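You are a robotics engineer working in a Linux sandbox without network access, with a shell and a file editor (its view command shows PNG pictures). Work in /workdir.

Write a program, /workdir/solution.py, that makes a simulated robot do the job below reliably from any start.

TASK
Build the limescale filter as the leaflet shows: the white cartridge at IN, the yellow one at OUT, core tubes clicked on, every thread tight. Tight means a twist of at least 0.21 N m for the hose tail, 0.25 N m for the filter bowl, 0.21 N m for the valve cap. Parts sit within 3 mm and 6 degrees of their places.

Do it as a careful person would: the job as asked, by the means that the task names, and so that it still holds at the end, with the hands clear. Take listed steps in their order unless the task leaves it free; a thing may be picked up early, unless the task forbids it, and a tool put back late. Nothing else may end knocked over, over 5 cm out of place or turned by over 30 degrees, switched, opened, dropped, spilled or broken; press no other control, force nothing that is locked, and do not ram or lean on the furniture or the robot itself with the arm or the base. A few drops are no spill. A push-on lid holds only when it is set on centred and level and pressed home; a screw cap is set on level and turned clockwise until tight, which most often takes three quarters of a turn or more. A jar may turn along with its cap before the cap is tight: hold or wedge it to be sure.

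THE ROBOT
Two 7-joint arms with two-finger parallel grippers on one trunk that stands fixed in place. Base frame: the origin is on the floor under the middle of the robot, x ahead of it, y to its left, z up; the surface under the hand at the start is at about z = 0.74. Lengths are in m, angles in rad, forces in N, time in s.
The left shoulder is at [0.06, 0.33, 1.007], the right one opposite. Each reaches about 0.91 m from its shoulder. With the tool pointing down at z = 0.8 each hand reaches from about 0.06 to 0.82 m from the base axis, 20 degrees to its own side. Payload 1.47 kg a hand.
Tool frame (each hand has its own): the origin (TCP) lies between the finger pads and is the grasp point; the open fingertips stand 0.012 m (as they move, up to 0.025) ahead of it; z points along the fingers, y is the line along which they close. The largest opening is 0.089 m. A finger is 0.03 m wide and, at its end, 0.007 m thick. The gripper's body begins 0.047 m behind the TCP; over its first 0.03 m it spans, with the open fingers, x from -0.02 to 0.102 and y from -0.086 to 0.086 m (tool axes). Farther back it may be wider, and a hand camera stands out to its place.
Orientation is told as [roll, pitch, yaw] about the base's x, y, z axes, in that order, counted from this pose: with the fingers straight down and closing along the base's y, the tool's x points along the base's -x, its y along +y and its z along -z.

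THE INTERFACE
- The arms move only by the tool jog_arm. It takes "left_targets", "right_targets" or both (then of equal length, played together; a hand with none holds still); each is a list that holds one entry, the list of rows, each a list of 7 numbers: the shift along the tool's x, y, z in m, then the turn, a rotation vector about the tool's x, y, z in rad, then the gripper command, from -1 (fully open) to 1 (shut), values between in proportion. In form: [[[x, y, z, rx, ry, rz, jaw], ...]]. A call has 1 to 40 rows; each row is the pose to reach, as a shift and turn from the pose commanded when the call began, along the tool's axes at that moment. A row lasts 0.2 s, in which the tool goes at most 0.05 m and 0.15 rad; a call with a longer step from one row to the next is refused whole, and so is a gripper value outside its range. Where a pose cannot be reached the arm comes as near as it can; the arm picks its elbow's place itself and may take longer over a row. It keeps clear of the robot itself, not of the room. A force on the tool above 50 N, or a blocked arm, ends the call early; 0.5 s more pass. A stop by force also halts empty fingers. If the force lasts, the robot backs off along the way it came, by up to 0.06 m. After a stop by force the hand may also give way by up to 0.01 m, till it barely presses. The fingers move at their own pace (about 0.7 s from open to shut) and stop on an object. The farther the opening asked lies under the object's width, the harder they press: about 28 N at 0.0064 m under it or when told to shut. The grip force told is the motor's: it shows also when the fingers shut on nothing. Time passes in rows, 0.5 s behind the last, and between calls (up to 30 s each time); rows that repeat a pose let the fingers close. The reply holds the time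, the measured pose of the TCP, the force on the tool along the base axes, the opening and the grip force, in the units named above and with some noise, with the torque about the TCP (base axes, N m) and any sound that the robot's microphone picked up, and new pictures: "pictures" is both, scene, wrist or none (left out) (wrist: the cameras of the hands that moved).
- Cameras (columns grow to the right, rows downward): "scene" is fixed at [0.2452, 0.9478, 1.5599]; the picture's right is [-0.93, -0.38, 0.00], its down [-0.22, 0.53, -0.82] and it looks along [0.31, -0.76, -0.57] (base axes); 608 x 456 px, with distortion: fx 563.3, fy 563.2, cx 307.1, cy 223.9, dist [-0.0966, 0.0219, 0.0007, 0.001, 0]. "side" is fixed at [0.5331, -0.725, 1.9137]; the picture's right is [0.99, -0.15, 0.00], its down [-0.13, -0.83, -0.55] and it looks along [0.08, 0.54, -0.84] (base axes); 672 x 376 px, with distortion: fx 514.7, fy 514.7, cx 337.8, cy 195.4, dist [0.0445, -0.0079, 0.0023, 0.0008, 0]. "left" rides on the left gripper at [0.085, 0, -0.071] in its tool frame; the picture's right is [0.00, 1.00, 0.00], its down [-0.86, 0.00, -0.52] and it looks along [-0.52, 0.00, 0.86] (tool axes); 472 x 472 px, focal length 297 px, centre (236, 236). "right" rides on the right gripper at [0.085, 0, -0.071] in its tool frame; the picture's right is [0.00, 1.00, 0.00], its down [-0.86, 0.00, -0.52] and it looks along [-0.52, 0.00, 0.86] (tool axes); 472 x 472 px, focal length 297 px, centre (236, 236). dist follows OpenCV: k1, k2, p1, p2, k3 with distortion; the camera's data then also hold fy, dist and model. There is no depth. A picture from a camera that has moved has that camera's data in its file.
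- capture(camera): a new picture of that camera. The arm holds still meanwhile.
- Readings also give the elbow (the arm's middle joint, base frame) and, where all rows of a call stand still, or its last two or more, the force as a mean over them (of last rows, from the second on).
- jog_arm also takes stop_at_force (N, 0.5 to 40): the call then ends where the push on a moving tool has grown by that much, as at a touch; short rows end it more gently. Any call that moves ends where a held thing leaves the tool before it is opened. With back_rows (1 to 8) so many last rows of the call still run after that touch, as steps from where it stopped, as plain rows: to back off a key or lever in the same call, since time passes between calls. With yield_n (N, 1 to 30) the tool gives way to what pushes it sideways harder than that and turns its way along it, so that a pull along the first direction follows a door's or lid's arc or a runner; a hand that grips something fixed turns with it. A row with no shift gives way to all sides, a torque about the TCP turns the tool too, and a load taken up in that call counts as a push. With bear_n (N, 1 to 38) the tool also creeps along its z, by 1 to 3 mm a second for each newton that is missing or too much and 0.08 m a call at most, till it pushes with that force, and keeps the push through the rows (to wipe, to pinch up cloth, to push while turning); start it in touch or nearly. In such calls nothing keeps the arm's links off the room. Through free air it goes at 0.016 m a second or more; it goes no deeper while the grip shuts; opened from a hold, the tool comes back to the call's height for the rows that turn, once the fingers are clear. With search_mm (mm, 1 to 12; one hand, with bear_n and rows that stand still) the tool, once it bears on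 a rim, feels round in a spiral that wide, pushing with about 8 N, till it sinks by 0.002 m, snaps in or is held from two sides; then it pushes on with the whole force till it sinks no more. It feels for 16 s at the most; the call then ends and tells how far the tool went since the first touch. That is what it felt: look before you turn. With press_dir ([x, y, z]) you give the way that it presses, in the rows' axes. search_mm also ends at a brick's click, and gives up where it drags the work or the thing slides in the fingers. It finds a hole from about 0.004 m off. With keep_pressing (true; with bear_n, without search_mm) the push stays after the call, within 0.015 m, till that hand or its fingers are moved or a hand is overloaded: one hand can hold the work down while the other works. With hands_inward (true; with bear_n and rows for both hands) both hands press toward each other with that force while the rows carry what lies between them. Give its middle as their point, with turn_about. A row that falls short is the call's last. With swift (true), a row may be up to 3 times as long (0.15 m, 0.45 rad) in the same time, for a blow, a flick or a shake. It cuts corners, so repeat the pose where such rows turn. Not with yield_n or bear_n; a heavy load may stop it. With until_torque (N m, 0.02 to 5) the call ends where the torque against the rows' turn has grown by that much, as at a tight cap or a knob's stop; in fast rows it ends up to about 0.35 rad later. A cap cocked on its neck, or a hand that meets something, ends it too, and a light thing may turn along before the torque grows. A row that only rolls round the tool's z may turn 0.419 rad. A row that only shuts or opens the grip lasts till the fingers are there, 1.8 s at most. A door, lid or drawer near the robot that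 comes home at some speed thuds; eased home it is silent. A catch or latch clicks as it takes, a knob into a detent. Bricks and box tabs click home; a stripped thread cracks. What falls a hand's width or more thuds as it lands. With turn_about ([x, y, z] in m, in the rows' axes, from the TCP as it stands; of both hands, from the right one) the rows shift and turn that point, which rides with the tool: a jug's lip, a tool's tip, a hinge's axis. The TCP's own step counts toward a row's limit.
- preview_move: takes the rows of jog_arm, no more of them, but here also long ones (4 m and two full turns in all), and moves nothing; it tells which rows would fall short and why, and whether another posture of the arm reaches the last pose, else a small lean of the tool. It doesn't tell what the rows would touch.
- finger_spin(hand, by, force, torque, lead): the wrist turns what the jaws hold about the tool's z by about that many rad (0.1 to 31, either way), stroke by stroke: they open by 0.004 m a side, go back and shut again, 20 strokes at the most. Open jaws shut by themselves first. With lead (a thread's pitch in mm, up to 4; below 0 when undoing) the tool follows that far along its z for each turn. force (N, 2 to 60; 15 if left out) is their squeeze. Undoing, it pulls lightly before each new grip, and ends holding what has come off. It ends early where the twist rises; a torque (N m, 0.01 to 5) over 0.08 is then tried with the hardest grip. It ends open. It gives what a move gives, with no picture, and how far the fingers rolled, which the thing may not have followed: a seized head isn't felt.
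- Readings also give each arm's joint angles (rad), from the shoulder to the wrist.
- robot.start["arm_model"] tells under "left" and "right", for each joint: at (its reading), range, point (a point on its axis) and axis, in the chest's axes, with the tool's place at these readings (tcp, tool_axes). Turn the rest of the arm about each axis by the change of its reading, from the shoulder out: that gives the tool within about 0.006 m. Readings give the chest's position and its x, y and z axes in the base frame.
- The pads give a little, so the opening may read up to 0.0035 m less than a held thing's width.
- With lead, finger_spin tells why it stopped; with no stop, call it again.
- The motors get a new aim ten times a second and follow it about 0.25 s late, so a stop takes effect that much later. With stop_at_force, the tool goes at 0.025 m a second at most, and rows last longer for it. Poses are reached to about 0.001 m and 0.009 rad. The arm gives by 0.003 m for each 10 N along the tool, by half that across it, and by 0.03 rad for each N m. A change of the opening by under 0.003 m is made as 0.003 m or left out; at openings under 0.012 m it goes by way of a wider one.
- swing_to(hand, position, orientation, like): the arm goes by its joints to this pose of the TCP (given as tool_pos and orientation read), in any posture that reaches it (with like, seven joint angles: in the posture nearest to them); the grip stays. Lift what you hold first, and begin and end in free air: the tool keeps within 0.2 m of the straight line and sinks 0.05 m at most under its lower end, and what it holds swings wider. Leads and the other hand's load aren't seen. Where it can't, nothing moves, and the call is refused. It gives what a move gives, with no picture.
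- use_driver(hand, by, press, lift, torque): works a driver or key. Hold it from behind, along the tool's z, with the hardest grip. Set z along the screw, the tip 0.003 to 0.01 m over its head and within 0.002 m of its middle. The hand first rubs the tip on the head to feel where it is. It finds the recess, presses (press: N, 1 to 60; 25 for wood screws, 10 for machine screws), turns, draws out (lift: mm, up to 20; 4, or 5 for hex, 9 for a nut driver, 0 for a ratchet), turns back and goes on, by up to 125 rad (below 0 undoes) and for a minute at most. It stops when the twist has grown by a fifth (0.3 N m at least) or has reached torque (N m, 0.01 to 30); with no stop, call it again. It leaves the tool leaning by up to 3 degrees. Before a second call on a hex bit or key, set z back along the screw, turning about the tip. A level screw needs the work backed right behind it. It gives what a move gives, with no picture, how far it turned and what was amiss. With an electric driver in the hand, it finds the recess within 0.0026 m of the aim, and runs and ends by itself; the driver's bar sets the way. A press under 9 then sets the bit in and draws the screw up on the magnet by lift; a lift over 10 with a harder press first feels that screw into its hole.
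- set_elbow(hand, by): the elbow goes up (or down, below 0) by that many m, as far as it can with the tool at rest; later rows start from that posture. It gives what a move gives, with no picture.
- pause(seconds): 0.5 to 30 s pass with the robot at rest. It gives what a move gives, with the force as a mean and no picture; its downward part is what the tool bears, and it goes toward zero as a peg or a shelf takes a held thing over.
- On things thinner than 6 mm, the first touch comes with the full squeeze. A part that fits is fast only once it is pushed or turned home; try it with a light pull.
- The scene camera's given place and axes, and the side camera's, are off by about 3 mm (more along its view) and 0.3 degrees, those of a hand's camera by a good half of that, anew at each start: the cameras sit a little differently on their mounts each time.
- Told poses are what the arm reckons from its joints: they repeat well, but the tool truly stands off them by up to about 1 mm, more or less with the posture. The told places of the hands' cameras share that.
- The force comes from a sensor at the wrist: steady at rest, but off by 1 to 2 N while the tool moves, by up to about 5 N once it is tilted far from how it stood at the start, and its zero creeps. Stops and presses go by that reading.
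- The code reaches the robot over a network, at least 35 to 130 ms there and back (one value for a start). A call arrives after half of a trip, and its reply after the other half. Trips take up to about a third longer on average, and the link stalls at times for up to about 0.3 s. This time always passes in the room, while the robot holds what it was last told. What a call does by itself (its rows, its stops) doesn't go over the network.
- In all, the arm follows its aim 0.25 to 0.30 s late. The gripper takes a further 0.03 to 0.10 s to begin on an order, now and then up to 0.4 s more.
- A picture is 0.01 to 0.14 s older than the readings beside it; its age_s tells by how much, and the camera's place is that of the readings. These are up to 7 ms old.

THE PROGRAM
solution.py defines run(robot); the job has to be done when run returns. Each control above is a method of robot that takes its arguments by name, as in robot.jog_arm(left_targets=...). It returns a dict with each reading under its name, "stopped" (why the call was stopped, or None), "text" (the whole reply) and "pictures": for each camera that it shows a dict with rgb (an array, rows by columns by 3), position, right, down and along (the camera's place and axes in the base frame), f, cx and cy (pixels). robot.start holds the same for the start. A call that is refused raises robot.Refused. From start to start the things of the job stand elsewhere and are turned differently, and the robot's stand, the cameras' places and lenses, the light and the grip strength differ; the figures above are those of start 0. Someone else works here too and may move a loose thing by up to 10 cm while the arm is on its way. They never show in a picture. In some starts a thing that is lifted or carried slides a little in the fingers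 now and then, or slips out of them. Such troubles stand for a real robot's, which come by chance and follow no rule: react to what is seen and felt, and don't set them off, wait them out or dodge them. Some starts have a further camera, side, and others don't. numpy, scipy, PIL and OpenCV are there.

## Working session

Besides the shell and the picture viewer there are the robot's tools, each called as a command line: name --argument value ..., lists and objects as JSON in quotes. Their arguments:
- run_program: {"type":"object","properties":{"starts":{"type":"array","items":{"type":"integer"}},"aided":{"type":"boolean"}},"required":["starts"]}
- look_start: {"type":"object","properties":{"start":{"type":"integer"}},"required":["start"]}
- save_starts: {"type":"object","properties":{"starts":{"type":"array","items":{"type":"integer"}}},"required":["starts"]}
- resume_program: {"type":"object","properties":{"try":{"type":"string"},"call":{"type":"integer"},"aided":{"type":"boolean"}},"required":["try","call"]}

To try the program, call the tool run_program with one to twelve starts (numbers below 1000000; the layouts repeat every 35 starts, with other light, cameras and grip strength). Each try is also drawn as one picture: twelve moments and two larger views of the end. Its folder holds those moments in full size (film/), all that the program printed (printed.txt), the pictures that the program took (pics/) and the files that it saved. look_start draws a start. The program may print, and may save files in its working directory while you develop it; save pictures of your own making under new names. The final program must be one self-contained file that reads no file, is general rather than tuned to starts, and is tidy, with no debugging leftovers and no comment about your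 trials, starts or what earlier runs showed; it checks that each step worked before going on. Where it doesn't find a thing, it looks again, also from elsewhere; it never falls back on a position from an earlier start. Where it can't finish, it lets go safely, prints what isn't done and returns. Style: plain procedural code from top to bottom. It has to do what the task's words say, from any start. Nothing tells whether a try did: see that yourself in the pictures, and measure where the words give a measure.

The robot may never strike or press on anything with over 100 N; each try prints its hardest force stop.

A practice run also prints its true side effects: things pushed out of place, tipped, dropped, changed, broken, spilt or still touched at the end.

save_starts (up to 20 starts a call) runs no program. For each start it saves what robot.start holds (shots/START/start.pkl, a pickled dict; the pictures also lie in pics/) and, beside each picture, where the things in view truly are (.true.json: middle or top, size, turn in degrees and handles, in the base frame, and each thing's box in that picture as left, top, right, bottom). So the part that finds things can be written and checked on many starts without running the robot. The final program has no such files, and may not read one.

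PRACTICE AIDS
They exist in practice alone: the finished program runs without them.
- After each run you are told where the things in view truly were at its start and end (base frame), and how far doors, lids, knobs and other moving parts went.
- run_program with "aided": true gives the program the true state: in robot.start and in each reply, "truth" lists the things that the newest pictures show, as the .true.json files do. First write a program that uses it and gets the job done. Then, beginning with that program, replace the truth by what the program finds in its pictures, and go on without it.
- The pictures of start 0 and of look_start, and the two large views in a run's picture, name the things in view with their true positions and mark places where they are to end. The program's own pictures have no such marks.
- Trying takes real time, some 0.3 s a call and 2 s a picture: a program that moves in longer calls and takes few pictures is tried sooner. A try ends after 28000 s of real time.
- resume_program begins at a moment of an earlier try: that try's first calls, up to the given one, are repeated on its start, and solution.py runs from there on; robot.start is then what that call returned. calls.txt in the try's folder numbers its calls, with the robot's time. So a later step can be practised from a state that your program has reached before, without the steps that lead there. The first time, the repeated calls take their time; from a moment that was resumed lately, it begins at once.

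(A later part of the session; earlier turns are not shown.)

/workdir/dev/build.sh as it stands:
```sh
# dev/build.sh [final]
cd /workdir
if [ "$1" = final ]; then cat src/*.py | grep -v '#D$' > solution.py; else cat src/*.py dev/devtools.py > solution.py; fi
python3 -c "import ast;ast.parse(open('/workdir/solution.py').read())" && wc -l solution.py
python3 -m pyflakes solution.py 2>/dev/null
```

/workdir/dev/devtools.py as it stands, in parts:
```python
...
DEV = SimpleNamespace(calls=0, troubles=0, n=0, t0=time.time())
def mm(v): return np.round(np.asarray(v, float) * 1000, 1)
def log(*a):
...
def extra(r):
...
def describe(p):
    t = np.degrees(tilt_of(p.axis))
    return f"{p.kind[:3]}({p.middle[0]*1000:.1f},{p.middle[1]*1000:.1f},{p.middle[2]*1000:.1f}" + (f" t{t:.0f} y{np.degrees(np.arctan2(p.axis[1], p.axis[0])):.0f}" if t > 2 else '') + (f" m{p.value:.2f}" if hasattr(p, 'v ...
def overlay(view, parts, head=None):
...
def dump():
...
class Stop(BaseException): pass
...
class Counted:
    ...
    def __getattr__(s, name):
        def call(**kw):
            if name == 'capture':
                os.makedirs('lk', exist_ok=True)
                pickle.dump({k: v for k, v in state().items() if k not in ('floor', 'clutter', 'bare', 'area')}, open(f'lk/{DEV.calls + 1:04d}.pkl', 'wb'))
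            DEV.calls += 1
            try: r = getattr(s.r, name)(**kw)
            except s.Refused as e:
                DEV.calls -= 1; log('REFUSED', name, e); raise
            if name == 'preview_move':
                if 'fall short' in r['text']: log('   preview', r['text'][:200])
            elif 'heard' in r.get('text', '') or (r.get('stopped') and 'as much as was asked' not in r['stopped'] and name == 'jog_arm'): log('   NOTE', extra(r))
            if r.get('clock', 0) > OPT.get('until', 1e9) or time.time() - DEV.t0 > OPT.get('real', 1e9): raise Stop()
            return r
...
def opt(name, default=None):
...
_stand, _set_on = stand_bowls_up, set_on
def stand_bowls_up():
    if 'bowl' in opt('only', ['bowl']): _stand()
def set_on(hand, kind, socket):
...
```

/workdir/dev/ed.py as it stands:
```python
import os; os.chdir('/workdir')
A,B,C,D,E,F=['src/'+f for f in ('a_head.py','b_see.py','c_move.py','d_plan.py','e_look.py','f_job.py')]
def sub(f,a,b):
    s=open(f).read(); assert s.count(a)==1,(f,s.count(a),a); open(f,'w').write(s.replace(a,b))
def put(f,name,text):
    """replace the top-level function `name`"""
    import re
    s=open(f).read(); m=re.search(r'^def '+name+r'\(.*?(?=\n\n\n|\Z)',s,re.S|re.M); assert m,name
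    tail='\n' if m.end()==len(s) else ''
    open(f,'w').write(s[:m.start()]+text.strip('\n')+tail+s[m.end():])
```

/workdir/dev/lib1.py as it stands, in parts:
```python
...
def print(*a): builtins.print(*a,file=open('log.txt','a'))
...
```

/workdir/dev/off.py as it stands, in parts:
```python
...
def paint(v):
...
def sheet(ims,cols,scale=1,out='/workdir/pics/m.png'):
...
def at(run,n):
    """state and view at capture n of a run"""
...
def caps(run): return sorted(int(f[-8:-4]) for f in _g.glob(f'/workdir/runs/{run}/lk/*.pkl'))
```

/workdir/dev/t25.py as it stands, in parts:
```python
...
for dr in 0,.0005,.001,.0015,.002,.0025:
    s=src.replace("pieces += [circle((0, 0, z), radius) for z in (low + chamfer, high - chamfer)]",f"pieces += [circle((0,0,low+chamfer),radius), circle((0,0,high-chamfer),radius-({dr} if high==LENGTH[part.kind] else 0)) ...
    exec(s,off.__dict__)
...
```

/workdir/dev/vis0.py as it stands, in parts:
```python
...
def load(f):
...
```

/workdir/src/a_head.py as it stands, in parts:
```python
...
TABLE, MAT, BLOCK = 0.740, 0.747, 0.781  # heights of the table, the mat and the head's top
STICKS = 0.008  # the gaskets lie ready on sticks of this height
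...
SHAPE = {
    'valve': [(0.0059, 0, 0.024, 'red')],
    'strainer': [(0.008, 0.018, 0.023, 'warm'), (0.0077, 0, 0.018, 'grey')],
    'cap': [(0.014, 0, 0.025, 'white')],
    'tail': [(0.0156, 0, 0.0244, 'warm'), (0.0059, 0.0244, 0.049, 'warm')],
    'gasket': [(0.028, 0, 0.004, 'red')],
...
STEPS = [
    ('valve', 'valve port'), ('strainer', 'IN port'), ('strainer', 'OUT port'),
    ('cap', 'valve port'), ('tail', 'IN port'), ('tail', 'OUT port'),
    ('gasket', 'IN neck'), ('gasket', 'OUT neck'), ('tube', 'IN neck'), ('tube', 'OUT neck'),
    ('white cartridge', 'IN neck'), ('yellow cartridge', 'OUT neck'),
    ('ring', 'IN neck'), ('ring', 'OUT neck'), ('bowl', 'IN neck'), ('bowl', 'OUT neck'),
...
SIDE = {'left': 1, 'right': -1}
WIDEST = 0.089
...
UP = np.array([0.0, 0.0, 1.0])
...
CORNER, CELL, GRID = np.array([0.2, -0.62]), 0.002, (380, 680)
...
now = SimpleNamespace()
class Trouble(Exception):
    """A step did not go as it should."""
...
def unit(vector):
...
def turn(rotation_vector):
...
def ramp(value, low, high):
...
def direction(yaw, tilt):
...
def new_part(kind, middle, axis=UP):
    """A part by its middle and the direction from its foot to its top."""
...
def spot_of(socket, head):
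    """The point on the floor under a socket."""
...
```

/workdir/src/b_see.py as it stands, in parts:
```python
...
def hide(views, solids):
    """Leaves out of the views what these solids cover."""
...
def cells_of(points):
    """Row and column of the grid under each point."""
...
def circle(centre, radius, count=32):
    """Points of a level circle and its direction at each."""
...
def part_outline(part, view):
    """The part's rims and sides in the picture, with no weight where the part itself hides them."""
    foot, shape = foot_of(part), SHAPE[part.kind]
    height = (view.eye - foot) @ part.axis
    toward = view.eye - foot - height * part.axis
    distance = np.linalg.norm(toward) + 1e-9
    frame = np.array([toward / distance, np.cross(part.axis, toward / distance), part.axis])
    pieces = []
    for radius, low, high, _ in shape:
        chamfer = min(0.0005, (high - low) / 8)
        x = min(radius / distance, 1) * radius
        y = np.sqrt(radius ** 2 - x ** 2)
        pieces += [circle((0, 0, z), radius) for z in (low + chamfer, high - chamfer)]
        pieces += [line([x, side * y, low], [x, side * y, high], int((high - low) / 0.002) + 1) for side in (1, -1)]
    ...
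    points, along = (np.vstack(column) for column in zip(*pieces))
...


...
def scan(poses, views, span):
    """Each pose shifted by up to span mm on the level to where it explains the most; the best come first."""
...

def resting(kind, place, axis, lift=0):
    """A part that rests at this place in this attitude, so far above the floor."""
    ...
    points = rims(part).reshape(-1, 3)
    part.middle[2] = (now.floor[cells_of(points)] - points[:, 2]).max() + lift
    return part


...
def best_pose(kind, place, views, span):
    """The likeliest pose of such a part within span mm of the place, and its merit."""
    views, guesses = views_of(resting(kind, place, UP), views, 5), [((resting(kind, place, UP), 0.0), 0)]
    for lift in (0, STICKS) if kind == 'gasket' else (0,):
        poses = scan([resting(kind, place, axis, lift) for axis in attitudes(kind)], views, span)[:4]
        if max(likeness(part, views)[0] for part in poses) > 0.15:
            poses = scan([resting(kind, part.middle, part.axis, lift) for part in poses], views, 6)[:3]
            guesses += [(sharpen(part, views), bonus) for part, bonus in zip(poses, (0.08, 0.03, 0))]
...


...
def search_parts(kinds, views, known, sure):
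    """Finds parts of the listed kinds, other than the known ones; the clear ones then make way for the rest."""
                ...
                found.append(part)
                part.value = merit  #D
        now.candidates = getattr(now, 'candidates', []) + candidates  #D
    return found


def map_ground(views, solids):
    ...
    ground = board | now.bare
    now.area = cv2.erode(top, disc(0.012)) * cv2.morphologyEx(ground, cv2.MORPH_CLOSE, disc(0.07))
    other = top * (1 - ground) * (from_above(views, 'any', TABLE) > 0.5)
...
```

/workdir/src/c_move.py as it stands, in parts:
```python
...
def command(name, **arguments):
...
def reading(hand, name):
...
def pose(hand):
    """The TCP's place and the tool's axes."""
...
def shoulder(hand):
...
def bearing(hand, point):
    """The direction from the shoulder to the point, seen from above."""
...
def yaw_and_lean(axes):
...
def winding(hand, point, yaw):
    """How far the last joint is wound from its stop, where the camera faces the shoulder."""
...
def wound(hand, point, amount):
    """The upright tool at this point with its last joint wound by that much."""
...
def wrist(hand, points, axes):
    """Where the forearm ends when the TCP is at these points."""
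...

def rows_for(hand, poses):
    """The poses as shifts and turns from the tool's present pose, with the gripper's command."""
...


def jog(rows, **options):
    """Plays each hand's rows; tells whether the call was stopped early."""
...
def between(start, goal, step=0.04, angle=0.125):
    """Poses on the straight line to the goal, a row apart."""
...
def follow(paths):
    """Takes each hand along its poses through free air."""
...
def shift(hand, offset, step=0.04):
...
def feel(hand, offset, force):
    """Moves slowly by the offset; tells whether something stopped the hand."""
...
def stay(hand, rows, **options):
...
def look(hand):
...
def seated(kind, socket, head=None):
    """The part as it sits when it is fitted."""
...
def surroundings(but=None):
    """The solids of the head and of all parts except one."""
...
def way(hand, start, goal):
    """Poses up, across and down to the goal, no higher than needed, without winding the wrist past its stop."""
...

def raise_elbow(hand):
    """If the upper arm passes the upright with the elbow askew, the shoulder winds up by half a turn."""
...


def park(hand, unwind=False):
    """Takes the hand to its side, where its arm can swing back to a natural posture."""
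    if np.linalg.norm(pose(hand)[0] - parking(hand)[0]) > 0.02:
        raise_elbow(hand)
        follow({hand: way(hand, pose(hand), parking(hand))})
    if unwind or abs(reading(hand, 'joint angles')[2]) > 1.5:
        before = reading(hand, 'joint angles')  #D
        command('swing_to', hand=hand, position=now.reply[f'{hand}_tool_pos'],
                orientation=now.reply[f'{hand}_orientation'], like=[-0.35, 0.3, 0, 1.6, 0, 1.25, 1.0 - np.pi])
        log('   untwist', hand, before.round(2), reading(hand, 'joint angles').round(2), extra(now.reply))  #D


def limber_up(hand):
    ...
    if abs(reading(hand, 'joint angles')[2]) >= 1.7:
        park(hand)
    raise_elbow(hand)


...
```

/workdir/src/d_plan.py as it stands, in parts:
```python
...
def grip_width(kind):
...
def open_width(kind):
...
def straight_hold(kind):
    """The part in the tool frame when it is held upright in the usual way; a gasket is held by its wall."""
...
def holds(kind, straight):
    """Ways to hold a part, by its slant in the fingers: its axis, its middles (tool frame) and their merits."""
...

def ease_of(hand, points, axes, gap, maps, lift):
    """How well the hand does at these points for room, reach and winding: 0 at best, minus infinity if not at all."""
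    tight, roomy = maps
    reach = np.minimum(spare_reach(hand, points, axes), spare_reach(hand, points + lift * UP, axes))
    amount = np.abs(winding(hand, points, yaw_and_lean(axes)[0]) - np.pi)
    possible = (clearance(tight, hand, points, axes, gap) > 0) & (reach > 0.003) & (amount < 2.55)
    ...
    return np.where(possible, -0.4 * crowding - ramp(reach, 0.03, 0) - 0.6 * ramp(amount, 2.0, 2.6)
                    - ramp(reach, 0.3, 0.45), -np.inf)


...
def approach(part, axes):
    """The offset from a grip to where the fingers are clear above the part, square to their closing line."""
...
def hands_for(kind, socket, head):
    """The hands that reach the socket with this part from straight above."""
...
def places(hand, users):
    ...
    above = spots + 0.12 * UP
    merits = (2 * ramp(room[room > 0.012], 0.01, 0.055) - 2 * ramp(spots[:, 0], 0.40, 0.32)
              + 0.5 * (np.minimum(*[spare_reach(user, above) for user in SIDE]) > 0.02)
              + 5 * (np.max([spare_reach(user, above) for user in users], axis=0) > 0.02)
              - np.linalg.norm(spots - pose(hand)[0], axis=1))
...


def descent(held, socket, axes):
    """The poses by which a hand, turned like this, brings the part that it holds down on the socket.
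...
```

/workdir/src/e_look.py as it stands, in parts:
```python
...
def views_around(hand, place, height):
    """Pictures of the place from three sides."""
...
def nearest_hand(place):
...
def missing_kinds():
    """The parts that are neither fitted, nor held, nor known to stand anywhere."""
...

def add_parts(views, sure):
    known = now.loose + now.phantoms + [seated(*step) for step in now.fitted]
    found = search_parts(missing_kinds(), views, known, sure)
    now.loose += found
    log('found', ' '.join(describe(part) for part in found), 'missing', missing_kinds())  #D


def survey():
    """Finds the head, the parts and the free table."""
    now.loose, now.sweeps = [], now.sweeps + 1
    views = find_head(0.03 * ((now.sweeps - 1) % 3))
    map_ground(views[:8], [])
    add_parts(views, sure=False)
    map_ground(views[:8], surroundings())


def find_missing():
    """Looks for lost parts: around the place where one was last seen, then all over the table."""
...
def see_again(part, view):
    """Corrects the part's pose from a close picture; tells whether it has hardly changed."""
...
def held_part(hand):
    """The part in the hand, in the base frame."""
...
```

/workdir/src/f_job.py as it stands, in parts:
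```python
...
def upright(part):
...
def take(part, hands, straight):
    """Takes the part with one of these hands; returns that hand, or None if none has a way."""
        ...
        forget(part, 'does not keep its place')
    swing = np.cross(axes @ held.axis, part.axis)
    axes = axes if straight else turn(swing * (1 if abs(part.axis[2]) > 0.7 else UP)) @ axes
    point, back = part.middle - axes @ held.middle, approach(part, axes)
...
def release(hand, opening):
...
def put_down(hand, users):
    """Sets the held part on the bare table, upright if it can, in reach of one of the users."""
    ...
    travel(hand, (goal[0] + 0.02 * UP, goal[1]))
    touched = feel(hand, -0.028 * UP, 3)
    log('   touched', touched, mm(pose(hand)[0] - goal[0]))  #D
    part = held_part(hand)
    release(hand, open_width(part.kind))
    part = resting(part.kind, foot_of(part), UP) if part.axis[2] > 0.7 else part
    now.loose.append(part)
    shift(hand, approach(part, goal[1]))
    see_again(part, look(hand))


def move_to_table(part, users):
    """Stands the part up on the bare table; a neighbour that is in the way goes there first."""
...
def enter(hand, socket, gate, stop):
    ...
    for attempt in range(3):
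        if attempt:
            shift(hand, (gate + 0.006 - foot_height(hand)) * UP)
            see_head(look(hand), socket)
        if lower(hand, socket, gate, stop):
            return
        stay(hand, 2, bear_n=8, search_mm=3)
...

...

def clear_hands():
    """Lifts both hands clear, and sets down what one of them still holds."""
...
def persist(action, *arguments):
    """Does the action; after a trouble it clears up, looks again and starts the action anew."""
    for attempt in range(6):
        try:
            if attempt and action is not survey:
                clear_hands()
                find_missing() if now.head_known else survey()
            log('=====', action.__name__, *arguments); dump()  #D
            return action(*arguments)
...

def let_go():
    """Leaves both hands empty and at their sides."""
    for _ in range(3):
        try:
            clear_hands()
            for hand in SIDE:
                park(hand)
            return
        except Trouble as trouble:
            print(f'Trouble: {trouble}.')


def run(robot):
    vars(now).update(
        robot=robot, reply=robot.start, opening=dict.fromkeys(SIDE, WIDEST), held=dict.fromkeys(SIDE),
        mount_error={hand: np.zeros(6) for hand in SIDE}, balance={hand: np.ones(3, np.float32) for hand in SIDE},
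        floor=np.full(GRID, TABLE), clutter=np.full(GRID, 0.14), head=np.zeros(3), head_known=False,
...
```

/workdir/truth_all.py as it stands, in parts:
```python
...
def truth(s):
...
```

```bash
cd /workdir/dev; cat > e41.py <<'E'
from ed import *
sub(B,"""    for radius, low, high, _ in shape:
        chamfer = min(0.0005, (high - low) / 8)
""","""    for radius, low, high, colour in shape:
        chamfer, rounding = min(0.0005, (high - low) / 8), 0.0015 * (colour == 'glass')
""")
sub(B,"pieces += [circle((0, 0, z), radius) for z in (low + chamfer, high - chamfer)]","pieces += [circle((0, 0, low + chamfer), radius), circle((0, 0, high - chamfer), radius - rounding)]")
sub(B,"                part.value = merit  #D\n","                part.merit = merit\n")
sub(B,"    now.area = cv2.erode(top","    now.inland = CELL * ndimage.distance_transform_edt(top)\n    now.area = cv2.erode(top")
sub(C,'''def rows_for(hand, poses):''','''def wrist_bend(hand, points, axes):
    """How far the fingers point inward of the forearm's line, from 1 down to 0, where the wrist may flip over."""
    arm = wrist(hand, points, axes) - shoulder(hand)
    span, upper, lower = np.linalg.norm(arm, axis=-1), 0.298, 0.351
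    slope = np.arcsin(-arm[..., 2] / span) - 0.22
    slope += np.arccos(np.clip((lower ** 2 + span ** 2 - upper ** 2) / (2 * lower * span), -1, 1))
    return -np.sin(slope) * (unit(arm * [1, 1, 0]) @ axes[:, 2]) - np.cos(slope) * axes[2, 2]


def rows_for(hand, poses):''')
put(C,'parking','''
def aloft(hand, heading):
    """A high pose in this direction from the shoulder, at which the upper arm leans a little forward."""
    return wound(hand, shoulder(hand) + 0.55 * direction(heading, np.pi / 2), 1.0)


def swing(hand, heading):
    """Swings the arm by its joints to its natural posture, high up in this direction."""
    point, axes = aloft(hand, heading)
    before = reading(hand, 'joint angles')  #D
    command('swing_to', hand=hand, position=point.tolist(), orientation=[0.0, 0.0, float(yaw_and_lean(axes)[0])],
            like=[-SIDE[hand] * float(heading), 0.3, 0, 1.6, 0, 1.25, 1.0 - np.pi])
    log('   swing', hand, before.round(2), reading(hand, 'joint angles').round(2), extra(now.reply))  #D


def lift(hand, height):
    """Raises the hand to this height, as far as the arm will go."""
    point, axes = pose(hand)
    if point[2] < height - 0.01:
        jog({hand: rows_for(hand, between((point, axes), (np.append(point[:2], height), axes), 0.025))})


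def straighten(hand):
    """Frees the arm from any posture."""
    for _ in range(3):
        lift(hand, 0.97)
    swing(hand, bearing(hand, pose(hand)[0]))
''')
put(C,'raise_elbow','''
def mend_posture(hand):
    """Undoes a flipped wrist, and raises an elbow that is askew before it winds the shoulder up by half a turn."""
    _, lean, twist, _, roll, bend, _ = reading(hand, 'joint angles')
    if bend < 0 and abs(roll) > np.pi / 2:
        straighten(hand)
    elif lean < 0.2 and 0.65 < abs(twist) < 1.7:
        before = reading(hand, 'joint angles')  #D
        command('set_elbow', hand=hand, by=0.1)
        log('   elbow', hand, before.round(2), reading(hand, 'joint angles').round(2))  #D
''')
put(C,'park','''
def park(hand, unwind=False):
    """Takes the hand to its side, where its arm can swing back to a natural posture."""
    heading = 0.35 * SIDE[hand]
    if np.linalg.norm(pose(hand)[0] - aloft(hand, heading)[0]) > 0.02:
        mend_posture(hand)
        follow({hand: way(hand, pose(hand), aloft(hand, heading))})
    if unwind or abs(reading(hand, 'joint angles')[2]) > 1.5:
        swing(hand, heading)
''')
sub(C,"        park(hand)\n    raise_elbow(hand)","        park(hand)\n    mend_posture(hand)")
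sub(D,"""                    - ramp(reach, 0.3, 0.45), -np.inf)""","""                    - ramp(reach, 0.3, 0.45) - 2 * ramp(wrist_bend(hand, points, axes), 0.6, 0.1), -np.inf)""")
sub(D,"def ease_of(hand, points, axes, gap, maps, lift):","def ease_of(hand, points, axes, gap, maps, rise):")
sub(D,"points + lift * UP, axes))\n    amount","points + rise * UP, axes))\n    amount")
sub(D,"for room, reach and winding: 0 at best, minus infinity if not at all","for room, reach and its wrist: 0 at best, minus infinity if not at all")
sub(D,"""    merits = (2 * ramp(room[room > 0.012], 0.01, 0.055) - 2 * ramp(spots[:, 0], 0.40, 0.32)
""","""    merits = (2 * ramp(room[room > 0.012], 0.01, 0.055) - 2 * ramp(spots[:, 0], 0.40, 0.32)
              + ramp(now.inland[cells_of(spots)], 0.04, 0.14)
""")
sub(B,"def resting(kind, place, axis, lift=0):","def resting(kind, place, axis, raised=0):")
sub(B,"points[:, 2]).max() + lift","points[:, 2]).max() + raised")
sub(B,"""    for lift in (0, STICKS) if kind == 'gasket' else (0,):
        poses = scan([resting(kind, place, axis, lift) for""","""    for raised in (0, STICKS) if kind == 'gasket' else (0,):
        poses = scan([resting(kind, place, axis, raised) for""")
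sub(B,"part.axis, lift) for part in poses]","part.axis, raised) for part in poses]")
sub(D,"""    swing = np.cross""","") if 0 else None
sub(F,"""    swing = np.cross(axes @ held.axis, part.axis)
    axes = axes if straight else turn(swing * (1""","""    change = np.cross(axes @ held.axis, part.axis)
    axes = axes if straight else turn(change * (1""")
put(E,'add_parts','''
def add_parts(views, sure):
    """Adds the missing parts that the pictures show; a doubtful one is first looked at from close by."""
    refuted = []
    for _ in range(4):
        known = now.loose + now.phantoms + refuted + [seated(*step) for step in now.fitted]
        found = search_parts(missing_kinds(), views, known, sure)
        now.loose += found
        log('found', ' '.join(describe(part) for part in found), 'missing', missing_kinds())  #D
        doubted = [part for part in found if part.merit < 0.8 and not confirm(part)]
        now.loose = [part for part in now.loose if not any(part is other for other in doubted)]
        refuted += doubted
        if not doubted:
            return
''')
sub(E,'''def add_parts(views, sure):''','''def confirm(part):
    """Corrects the part's pose from close pictures; tells whether they show it."""
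    views = views_around(nearest_hand(part.middle), part.middle, 0.95)
    hide(views, surroundings(part))
    seen, merit = best_pose(part.kind, part.middle, views, 16)
    log('   confirm', describe(part), '->', describe(seen), round(merit, 2), len(views))  #D
    if merit > 0.7:
        part.middle, part.axis = seen.middle, seen.axis
    return merit > 0.7


def add_parts(views, sure):''')
put(E,'forget','''
def lose(part):
    """Marks the part as one that has to be looked for."""
    now.loose = [other for other in now.loose if other is not part]
    now.lost_at = part.middle


def forget(part, why):
    lose(part)
    raise Trouble(f'the {part.kind} {why}')
''')
sub(F,"""    touched = feel(hand, -0.028 * UP, 3)
    log('   touched', touched, mm(pose(hand)[0] - goal[0]))  #D
    part = held_part(hand)
""","""    feel(hand, -0.035 * UP, 3)
    part, as_planned = held_part(hand), abs(pose(hand)[0][2] - goal[0][2]) < 0.007
    log('   touched', bool(now.reply['stopped']), mm(pose(hand)[0] - goal[0]))  #D
""")
sub(F,"""    shift(hand, approach(part, goal[1]))
    see_again(part, look(hand))
""","""    shift(hand, approach(part, goal[1]))
    if not as_planned:
        forget(part, 'was not held as it seemed')
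    see_again(part, look(hand))
""")
put(F,'clear_hands','''
def clear_hands(thorough):
    """Lifts both hands clear, and sets down what one of them still holds."""
    for hand in SIDE:
        if now.held[hand] and abs(reading(hand, 'finger_gap') - grip_width(now.held[hand].kind)) > 0.005:
            now.lost_at, now.held[hand] = pose(hand)[0], None
        lift(hand, min(0.9, pose(hand)[0][2] + 0.08))
    for hand in SIDE:
        if thorough:
            straighten(hand)
    for hand in SIDE:
        if now.held[hand]:
            put_down(hand, list(SIDE))
            lose(now.loose[-1])
''')
sub(F,"""            if attempt and action is not survey:
                clear_hands()
                find_missing() if now.head_known else survey()
""","""            if attempt:
                clear_hands(thorough=attempt > 1)
            if attempt and action is not survey:
                find_missing() if now.head_known else survey()
""")
sub(F,"for attempt in range(6):\n        try:","for attempt in range(8):\n        try:")
put(F,'let_go','''
def let_go():
    """Leaves both hands empty and at their sides; a part for which there is no place is lowered where it is."""
    for attempt in range(4):
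        try:
            for hand in SIDE:
                if attempt > 1 and now.held[hand]:
                    feel(hand, (TABLE - pose(hand)[0][2]) * UP, 3)
                    release(hand, open_width(now.held[hand].kind))
            clear_hands(thorough=attempt > 0)
            for hand in SIDE:
                park(hand)
            return
        except Trouble as trouble:
            print(f'Trouble: {trouble}.')
''')
sub('dev/devtools.py',"""(f" m{p.value:.2f}" if hasattr(p, 'value') else '')""","""(f" m{p.merit:.2f}" if hasattr(p, 'merit') else '')""")
E
python3 e41.py; cd ..; grep -n "parking\|\.value\|raise_elbow" src/*.py dev/off.py dev/t3.py; sh dev/build.sh; cat dev/all3.sh; cat dev/t3.py; cat dev/data.py
```

```text
src/a_head.py:177:    for x, y, radius, _, top in SOCKET.values():
src/c_move.py:98:    for first in range(0, max(map(len, paths.values())), 22):
src/c_move.py:99:        last = min(first + 22, max(map(len, paths.values())))
src/e_look.py:53:    for part in now.loose + [held for held in now.held.values() if held]:
dev/t3.py:28:        if not c: o+=f' cap:{p.value:.2f}/{np.degrees(tilt_of(p.axis)):.0f}'; continue
dev/t3.py:30:        o+=f" {'!!' if e>6 or a>8 else ''}{p.kind[:3]}:{p.value:.2f}/{e:.0f}/{a:.0f}" if e>6 or a>8 or p.value<0.8 else ''
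2005 solution.py
cd /workdir/dev; (OMP_NUM_THREADS=1 python3 t3.py 3 4 10 24 37 40 41 43 > /tmp/a.txt &  OMP_NUM_THREADS=1 python3 t3.py 47 50 51 58 60 63 66 67 > /tmp/b.txt; wait); cat /tmp/a.txt /tmp/b.txt
from off import *
KINDS=[k for k,_ in STEPS]; NM={'white':'white cartridge','yellow':'yellow cartridge'}
def ang(a,b): return np.degrees(np.arccos(np.clip(a@b,-1,1)))
def top_picture(V,found):
    im=np.zeros(GRID+(3,),np.float32)
    for k,c in COL.items(): im+=from_above(V,k,0.75)[...,None]*np.array(c,np.float32)
    im=np.clip(im,0,255).astype(np.uint8); im[now.clutter>0]=im[now.clutter>0]//2+np.array([90,0,90],np.uint8)
    e=cv2.Canny(((now.floor>0.745)*255).astype(np.uint8),50,100)>0; im[e]=(255,0,255)
    for p in found:
        for s in rims(p): cv2.polylines(im,[cv2.convexHull((((s[:,:2]-CORNER)/CELL)[:,::-1]).round().astype(np.int32))],True,(255,0,255))
    return im[::-1,::-1]
ims=[]
for d in RUNS:
    s=startof(d)
    if len(sys.argv)>1 and str(s) not in sys.argv[1:]: continue
    reset(); t0=time.time(); V=[oview(f) for f in wristpics(d)]; S=V[:10]; T=parts(s); H=[p for p in T if p['kind']=='head'][0]
    head=search_head(S); t1=time.time()
    ht=np.array([*(H['mid'][:2]+0.004*np.array([-np.sin(H['yaw']),np.cos(H['yaw'])])),H['yaw']])
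    def herr(h): return ((h-ht+[0,0,np.pi])%[9,9,2*np.pi]-[0,0,np.pi]+[4.5,4.5,0])%[9,9,99]-[4.5,4.5,0] if 0 else np.r_[(h-ht)[:2]*1000,np.degrees((h[2]-ht[2]+np.pi)%(2*np.pi)-np.pi)].round(1)
    o=f'== {s} head {herr(head)}'
    for h in SIDE:
        hh,share=fit_mount(head,[v for v in V if v.hand==h]); o+=f' {h[0]} {herr(hh)} {share:.2f} {(now.mount_error[h]*1000).round(1)}'
    now.head=hh; t2=time.time(); now.candidates=[]; map_ground(S,[]); found=search_parts(KINDS,V,[],False); map_ground(S,head_solids(now.head)+solids_of(found)); t3=time.time()
    if 0: print(o,'t %.1f %.1f %.1f'%(t1-t0,t2-t1,t3-t2))
    o=f'S{s} {t3-t2:.0f}s'
    for p in found:
        c=[t for t in T if NM.get(t['kind'],t['kind'])==p.kind]
        if not c: o+=f' cap:{p.value:.2f}/{np.degrees(tilt_of(p.axis)):.0f}'; continue
        t=min(c,key=lambda t:np.linalg.norm(t['mid']-p.middle)); e=np.linalg.norm(t['mid']-p.middle)*1000; a=abs(t['tilt']-np.degrees(tilt_of(p.axis)))
        o+=f" {'!!' if e>6 or a>8 else ''}{p.kind[:3]}:{p.value:.2f}/{e:.0f}/{a:.0f}" if e>6 or a>8 or p.value<0.8 else ''
    rest=[(v,p) for p,v in now.candidates if not any(overlap(p,q) for q in found)]; rest.sort(key=lambda x:-x[0])
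    print('  ',len(found),o,'| next',[(p.kind[:3],round(float(v),2)) for v,p in rest[:2]])
    hide(S,[]); ims.append(top_picture(S,found))
sheet(ims[:4],2,1.0,f'/tmp/top{len(sys.argv)}_{sys.argv[1]}.png')
import sys,glob,os; sys.path.insert(0,'/workdir'); 
import numpy as np, json
os.chdir('/workdir')
from truth_all import truth
KIND={'mesh strainer':'strainer','bowl gasket':'gasket','string cartridge':'white','crystal cartridge':'yellow','centring ring':'ring','bypass valve':'valve','hose tail':'tail','core tube':'tube','filter bowl':'bowl','filter head':'head'}
def parts(start):
    out=[]
    for t in truth(start%35):
        k=KIND[t['name']]; y=np.radians(t['yaw']); ti=np.radians(t['tilt'] if k!='ring' else 0)
        u=np.array([np.cos(y)*np.sin(ti),np.sin(y)*np.sin(ti),np.cos(ti)])
        out.append(dict(kind=k,mid=np.array(t['centre']),axis=u,base=np.array(t['centre'])-u*t['size'][2]/2,yaw=y,tilt=t['tilt']))
    return out
RUNS=sorted(glob.glob('/workdir/runs/00[56]_start*'))
def startof(d): return int(d.split('start')[-1])
def wristpics(d): return sorted(f for f in glob.glob(d+'/pics/*.png') if f.endswith(('left.png','right.png')))
```

```bash
cd /workdir/dev; cat > t26.py <<'E'
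from off import *
ims=[]
for run,ns in ('024_start98',None),('024_start91',None):
    cs=caps(run)
    for n in cs[8],cs[12]:
        v=at(run,n); ims+=[(255*(v.rgb/255.)**.75).astype(np.uint8)[::-1,::-1],paint(v)[::-1,::-1]]
sheet(ims,4,0.68)
E
python3 t26.py
```

```text
(no output)
```

View /workdir/pics/m.png

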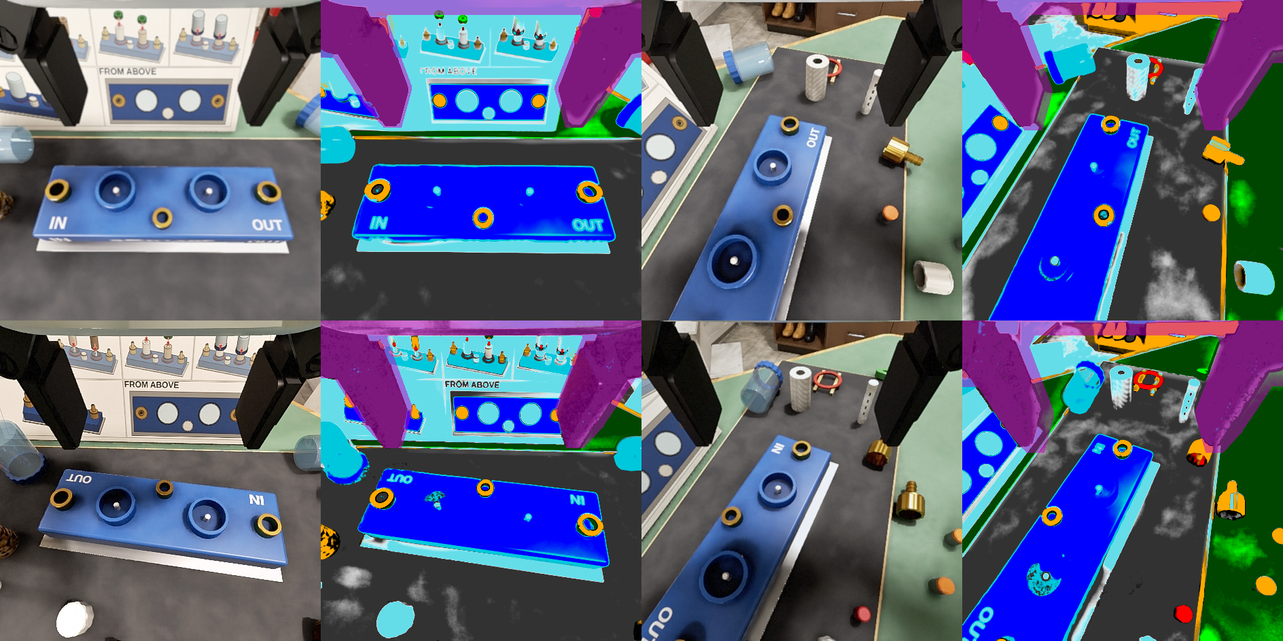

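```bash
cd /workdir/dev; cat > e42.py <<'E'
from ed import *
T='dev/devtools.py'
sub(T,"            if name == 'preview_move':\n","            for t in r.get('truth') or []: DEV.truth.append(t)\n            if name == 'preview_move':\n")
sub(T,"n=0, t0","n=0, truth=[], t0")
sub(T,"""def stand_bowls_up():
""","""NAMES = {'strainer': 'mesh strainer', 'gasket': 'bowl gasket', 'white cartridge': 'string cartridge', 'yellow cartridge': 'crystal cartridge', 'ring': 'centring ring', 'valve': 'bypass valve', 'tail': 'hose tail', 'tube': 'core tube', 'bowl': 'filter bowl', 'cap': 'valve cap'}
def drop_test():
    start = int(os.getcwd().split('start')[-1]); rng = np.random.default_rng(start); kinds = list(SHAPE); done = 0
    for i in range(10):
        if done >= opt('drops'): break
        kind = opt('kinds', kinds)[(start * 3 + i) % len(opt('kinds', kinds))]
        parts = [p for p in now.loose if p.kind == kind and not hasattr(p, 'skip') and (upright(p) or kind in ('tail', 'cap'))]
        if not parts: continue
        part = parts[rng.integers(len(parts))]; sockets = [s for k, s in STEPS if k == kind]; socket = sockets[rng.integers(len(sockets))]
        users = hands_for(kind, socket, now.head) or [nearest_hand(spot_of(socket, now.head))]
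        try:
            hand = upright(part) and take(part, users, True) or take(part, users, False)
            if not hand: continue
            held = now.held[hand]; spot = spot_of(socket, now.head); axes = pose(hand)[1]
            axes = wound(hand, spot, winding(hand, pose(hand)[0], yaw_and_lean(axes)[0]))[1]
            goal = descent(straight_hold(kind), socket, axes)[0]; path = way(hand, pose(hand), goal)
            far = np.array([np.linalg.norm((p - goal[0])[:2]) for p, _ in path]); limit = rng.uniform(0.005, 0.10) if rng.random() < opt('near', 0.7) else rng.uniform(0.05, far[0])
            cut = int(np.argmax(far < limit)); path = path[:min(cut + 2, len(path))]
            if len(path) > 22: follow({hand: path[:-10]}); path = path[-10:]
            rows = rows_for(hand, path)
            for row in rows[-2:]: row[6] = max(-1.0, 1 - 2 * (grip_width(kind) + 0.012) / WIDEST)
            now.held[hand] = None; now.opening[hand] = grip_width(kind) + 0.012; jog({hand: rows}); stay(hand, 3); done += 1
            now.lost_at = pose(hand)[0]; log('DROP', kind, 'from', mm(pose(hand)[0]), 'socket', socket, 'off', round(limit * 1000)); clear_hands(False); DEV.truth = []; dump()
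            others = [p for p in now.loose]; find_missing()
            seen = [t for t in DEV.truth if t['name'] == NAMES[kind]]
            seen = [t for t in seen if not any(np.linalg.norm(np.array(t['centre']) - p.middle) < 0.012 for p in others if p.kind == kind)]
            got = [p for p in now.loose if p.kind == kind and not any(p is q for q in others)]
            t = seen[-1] if seen else None
            if t: c = np.array(t['centre']); local = (c - [*now.head[:2], 0]) @ turn(now.head[2] * UP)
            log('RESULT', kind, 'true', (mm(c), 'on head', mm(local), {k: v for k, v in t.items() if 'tilt' in k or 'turn' in k or 'yaw' in k or 'lean' in k}) if t else None, 'got', [describe(p) for p in got], 'err', mm(np.linalg.norm(got[0].middle - c)) if got and t else None)
            if not got:
                p = new_part(kind, c if t else [0.21, 0, 0.75]); p.skip = True; now.loose.append(p)
            elif opt('regrip') and np.abs(((got[0].middle - [*now.head[:2], 0]) @ turn(now.head[2] * UP))[:2] / [0.17, 0.085]).max() < 1:
                move_to_table(got[0], list(SIDE)); log('REGRIPPED', kind)
        except Trouble as trouble:
            log('TROUBLE', trouble)
            try: clear_hands(False); find_missing()
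            except Trouble as trouble: log('TROUBLE', trouble)
    raise Stop()
def stand_bowls_up():
    if opt('drops'): drop_test()
""")
E
python3 e42.py; cd ..; python3 - <<'E'
import json,glob
f=glob.glob('/workdir/shots/0/**/*.true.json',recursive=True)[0]; d=json.load(open(f)); print(type(d)); print(str(d)[:700])
E
echo '{"troubles":12,"real":1000,"drops":4}' > dev/options.json; sh dev/build.sh
```

```text
<class 'dict'>
{'time_s': 0.0, 'things': [{'name': 'filter head', 'centre': [0.701, -0.018, 0.772], 'size': [0.29, 0.108, 0.05], 'yaw': -90.0, 'tilt': 0, 'foot_top_z': [0.747, 0.797], 'box': [334, 158, 393, 259]}, {'name': 'mesh strainer', 'centre': [0.552, 0.112, 0.758], 'size': [0.016, 0.016, 0.023], 'yaw': 85.0, 'tilt': 0, 'foot_top_z': [0.747, 0.77], 'box': [297, 169, 303, 178]}, {'name': 'bowl gasket', 'centre': [0.69, 0.282, 0.757], 'size': [0.056, 0.056, 0.004], 'yaw': -90.0, 'tilt': 0, 'foot_top_z': [0.755, 0.759], 'box': [330, 114, 349, 129]}, {'name': 'string cartridge', 'centre': [0.65, -0.245, 0.779], 'size': [0.035, 0.035, 0.064], 'yaw': 117.0, 'tilt': 0, 'foot_top_z': [0.747, 0.811], 'box': [
2046 solution.py
```

```bash
cd /workdir/dev; cat > e43.py <<'E'
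from ed import *
T='dev/devtools.py'
sub(T,"            for t in r.get('truth') or []: DEV.truth.append(t)\n","            tr = r.get('truth') or []\n            DEV.truth += [t for t in (tr.get('things', []) if isinstance(tr, dict) else tr) if isinstance(t, dict)]\n")
E
python3 e43.py; cd ..; sh dev/build.sh; grep -rn "'truth'\|\"truth\"" dev/*.py runs/00[1-9]*/solution.py | head -5
```

```text
2047 solution.py
dev/devtools.py:10:    return ' | '.join(l for l in r['text'].split('\n') if not l.startswith(('clock', 'left_', 'right_', 'chest', 'truth', 'left joints allow', 'right joints allow')))[:260]
dev/devtools.py:43:            tr = r.get('truth') or []
dev/e1.py:5:    c=[t for t in S['truth'] if name in t['name']]
dev/e42.py:3:sub(T,"            if name == 'preview_move':\n","            for t in r.get('truth') or []: DEV.truth.append(t)\n            if name == 'preview_move':\n")
dev/e43.py:3:sub(T,"            for t in r.get('truth') or []: DEV.truth.append(t)\n","            tr = r.get('truth') or []\n            DEV.truth += [t for t in (tr.get('things', []) if isinstance(tr, dict) else tr) if isinstance(t, dict)]\n")
```

run_program --starts '[207,175,176,180]' --aided true

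```text
start 207: the program ran to its end; ended at 258 s after 165 calls; force stops 0; side effects: none; picture: runs/025_start207/film.png
truly, at the start (base frame, m): filter head middle [0.663, 0.001, 0.772], turned 92.0 degrees; mesh strainer middle [0.424, 0.062, 0.751], turned 110.0 degrees; bowl gasket middle [0.64, 0.282, 0.757], turned -90.0 degrees; string cartridge middle [0.61, -0.243, 0.779], turned -91.0 degrees; centring ring middle [0.476, 0.28, 0.751], turned -131.0 degrees; mesh strainer middle [0.477, 0.106, 0.751], turned -36.0 degrees; bowl gasket middle [0.64, -0.318, 0.757], turned -90.0 degrees; crystal cartridge middle [0.6, 0.21, 0.779], turned -101.0 degrees; centring ring middle [0.403, -0.397, 0.746], turned -160.0 degrees; bypass valve middle [0.409, -0.116, 0.752], turned 169.0 degrees; hose tail middle [0.546, 0.051, 0.763], turned 53.0 degrees; core tube middle [0.555, 0.197, 0.784], turned -90.0 degrees; filter bowl middle [0.715, 0.217, 0.786], turned -90.0 degrees; hose tail middle [0.526, -0.159, 0.763], turned 21.0 degrees; core tube middle [0.555, -0.233, 0.784], turned -90.0 degrees; filter bowl middle [0.503, -0.231, 0.772], turned -81.0 degrees
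truly, at the end (base frame, m): filter head middle [0.663, 0.001, 0.772], turned 92.0 degrees; mesh strainer middle [0.578, -0.1, 0.755], turned 18.0 degrees; bowl gasket middle [0.65, 0.206, 0.749], turned -97.0 degrees; string cartridge middle [0.61, -0.243, 0.779], turned -91.0 degrees; centring ring middle [0.476, 0.28, 0.751], turned -131.0 degrees; mesh strainer middle [0.477, 0.106, 0.751], turned -36.0 degrees; bowl gasket middle [0.64, -0.318, 0.757], turned -90.0 degrees; crystal cartridge middle [0.6, 0.21, 0.779], turned -101.0 degrees; centring ring middle [0.403, -0.397, 0.746], turned -160.0 degrees; bypass valve middle [0.409, -0.116, 0.752], turned 169.0 degrees; hose tail middle [0.593, -0.07, 0.762], turned -164.0 degrees; core tube middle [0.555, 0.197, 0.784], turned -90.0 degrees; filter bowl middle [0.715, 0.217, 0.786], turned -90.0 degrees; hose tail middle [0.521, -0.167, 0.762], turned -110.0 degrees; core tube middle [0.555, -0.233, 0.784], turned -90.0 degrees; filter bowl middle [0.503, -0.231, 0.772], turned -81.0 degrees

start 175: the program ran to its end; ended at 273 s after 158 calls; force stops 0; side effects: none; picture: runs/025_start175/film.png
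truly, at the start (base frame, m): filter head middle [0.701, -0.018, 0.772], turned -90.0 degrees; mesh strainer middle [0.552, 0.112, 0.758], turned 85.0 degrees; bowl gasket middle [0.69, 0.282, 0.757], turned -90.0 degrees; string cartridge middle [0.65, -0.245, 0.779], turned 117.0 degrees; centring ring middle [0.605, 0.282, 0.753], turned -90.0 degrees; mesh strainer middle [0.478, 0.018, 0.751], turned 45.0 degrees; bowl gasket middle [0.69, -0.318, 0.757], turned -90.0 degrees; crystal cartridge middle [0.68, 0.192, 0.779], turned -90.0 degrees; centring ring middle [0.537, -0.334, 0.753], turned -35.0 degrees; bypass valve middle [0.581, 0.103, 0.759], turned -35.0 degrees; hose tail middle [0.444, -0.035, 0.756], turned 83.0 degrees; core tube middle [0.605, 0.197, 0.784], turned -90.0 degrees; filter bowl middle [0.765, 0.217, 0.786], turned -90.0 degrees; hose tail middle [0.554, -0.146, 0.763], turned 91.0 degrees; core tube middle [0.605, -0.233, 0.784], turned -90.0 degrees; filter bowl middle [0.771, -0.293, 0.774], turned -97.0 degrees
truly, at the end (base frame, m): filter head middle [0.701, -0.018, 0.772], turned -90.0 degrees; mesh strainer middle [0.552, 0.112, 0.758], turned 85.0 degrees; bowl gasket middle [0.69, 0.282, 0.757], turned -90.0 degrees; string cartridge middle [0.81, -0.031, 0.777], turned 36.0 degrees; centring ring middle [0.605, 0.282, 0.753], turned -90.0 degrees; mesh strainer middle [0.478, 0.018, 0.751], turned 45.0 degrees; bowl gasket middle [0.69, -0.318, 0.757], turned -90.0 degrees; crystal cartridge middle [0.594, -0.001, 0.779], turned -54.0 degrees; centring ring middle [0.611, 0.034, 0.753], turned 105.0 degrees; bypass valve middle [0.581, 0.103, 0.759], turned -35.0 degrees; hose tail middle [0.444, -0.035, 0.756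], turned 83.0 degrees; core tube middle [0.605, 0.197, 0.784], turned -90.0 degrees; filter bowl middle [0.765, 0.217, 0.786], turned -90.0 degrees; hose tail middle [0.556, -0.146, 0.763], turned 3.0 degrees; core tube middle [0.689, -0.082, 0.804], turned -20.0 degrees; filter bowl middle [0.769, -0.293, 0.774], turned -168.0 degrees

start 176: the program ran to its end; ended at 191 s after 127 calls; force stops 0; side effects: none; picture: runs/025_start176/film.png
truly, at the start (base frame, m): filter head middle [0.687, 0.087, 0.772], turned -91.0 degrees; mesh strainer middle [0.489, -0.01, 0.758], turned 32.0 degrees; bowl gasket middle [0.64, 0.382, 0.757], turned -90.0 degrees; string cartridge middle [0.704, -0.137, 0.779], turned -2.0 degrees; centring ring middle [0.513, 0.368, 0.753], turned -108.0 degrees; mesh strainer middle [0.384, 0.034, 0.751], turned 77.0 degrees; bowl gasket middle [0.64, -0.218, 0.757], turned -90.0 degrees; crystal cartridge middle [0.646, 0.289, 0.779], turned -177.0 degrees; centring ring middle [0.51, -0.233, 0.753], turned 9.0 degrees; bypass valve middle [0.49, 0.159, 0.759], turned -164.0 degrees; hose tail middle [0.396, 0.118, 0.756], turned 170.0 degrees; core tube middle [0.555, 0.297, 0.784], turned -90.0 degrees; filter bowl middle [0.715, 0.317, 0.786], turned -90.0 degrees; hose tail middle [0.511, -0.071, 0.763], turned -150.0 degrees; core tube middle [0.555, -0.133, 0.784], turned -90.0 degrees; filter bowl middle [0.724, -0.225, 0.774], turned 148.0 degrees
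truly, at the end (base frame, m): filter head middle [0.687, 0.087, 0.772], turned -91.0 degrees; mesh strainer middle [0.57, 0.14, 0.755], turned -83.0 degrees; bowl gasket middle [0.64, 0.382, 0.757], turned -90.0 degrees; string cartridge middle [0.704, -0.137, 0.779], turned -2.0 degrees; centring ring middle [0.513, 0.368, 0.753], turned -108.0 degrees; mesh strainer middle [0.384, 0.034, 0.751], turned 77.0 degrees; bowl gasket middle [0.64, -0.218, 0.757], turned -90.0 degrees; crystal cartridge middle [0.646, 0.289, 0.779], turned -177.0 degrees; centring ring middle [0.606, -0.037, 0.753], turned 140.0 degrees; bypass valve middle [0.554, 0.13, 0.759], turned -173.0 degrees; hose tail middle [0.396, 0.118, 0.756], turned 170.0 degrees; core tube middle [0.555, 0.297, 0.784], turned -90.0 degrees; filter bowl middle [0.732, 0.372, 0.786], turned -89.0 degrees; hose tail middle [0.51, -0.07, 0.763], turned 120.0 degrees; core tube middle [0.555, -0.133, 0.784], turned -90.0 degrees; filter bowl middle [0.725, -0.223, 0.774], turned 76.0 degrees

start 180: the program ran to its end; ended at 208 s after 138 calls; force stops 0; side effects: none; picture: runs/025_start180/film.png
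truly, at the start (base frame, m): filter head middle [0.663, 0.071, 0.772], turned -95.0 degrees; mesh strainer middle [0.492, 0.017, 0.758], turned 114.0 degrees; bowl gasket middle [0.64, 0.382, 0.757], turned -90.0 degrees; string cartridge middle [0.63, -0.128, 0.779], turned -90.0 degrees; centring ring middle [0.525, 0.361, 0.753], turned -55.0 degrees; mesh strainer middle [0.496, 0.055, 0.758], turned -113.0 degrees; bowl gasket middle [0.64, -0.218, 0.757], turned -90.0 degrees; crystal cartridge middle [0.636, 0.308, 0.779], turned 151.0 degrees; centring ring middle [0.558, -0.259, 0.753], turned 31.0 degrees; bypass valve middle [0.541, 0.035, 0.759], turned -15.0 degrees; hose tail middle [0.434, 0.217, 0.756], turned 36.0 degrees; core tube middle [0.555, 0.297, 0.784], turned -90.0 degrees; filter bowl middle [0.717, 0.278, 0.774], turned -170.0 degrees; hose tail middle [0.425, -0.07, 0.755], turned 53.0 degrees; core tube middle [0.555, -0.133, 0.784], turned -90.0 degrees; filter bowl middle [0.725, -0.174, 0.774], turned -104.0 degrees
truly, at the end (base frame, m): filter head middle [0.663, 0.071, 0.772], turned -95.0 degrees; mesh strainer middle [0.444, -0.048, 0.748], turned 95.0 degrees; bowl gasket middle [0.64, 0.382, 0.757], turned -90.0 degrees; string cartridge middle [0.63, -0.128, 0.779], turned -90.0 degrees; centring ring middle [0.525, 0.361, 0.753], turned -55.0 degrees; mesh strainer middle [0.543, 0.002, 0.755], turned -110.0 degrees; bowl gasket middle [0.64, -0.218, 0.757], turned -90.0 degrees; crystal cartridge middle [0.636, 0.308, 0.779], turned 151.0 degrees; centring ring middle [0.558, -0.259, 0.753], turned 31.0 degrees; bypass valve middle [0.517, -0.047, 0.753], turned 95.0 degrees; hose tail middle [0.579, 0.052,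 0.762], turned -54.0 degrees; core tube middle [0.555, 0.297, 0.784], turned -90.0 degrees; filter bowl middle [0.715, 0.293, 0.774], turned 103.0 degrees; hose tail middle [0.425, -0.07, 0.755], turned 53.0 degrees; core tube middle [0.555, -0.133, 0.784], turned -90.0 degrees; filter bowl middle [0.723, -0.174, 0.774], turned -175.0 degrees
```

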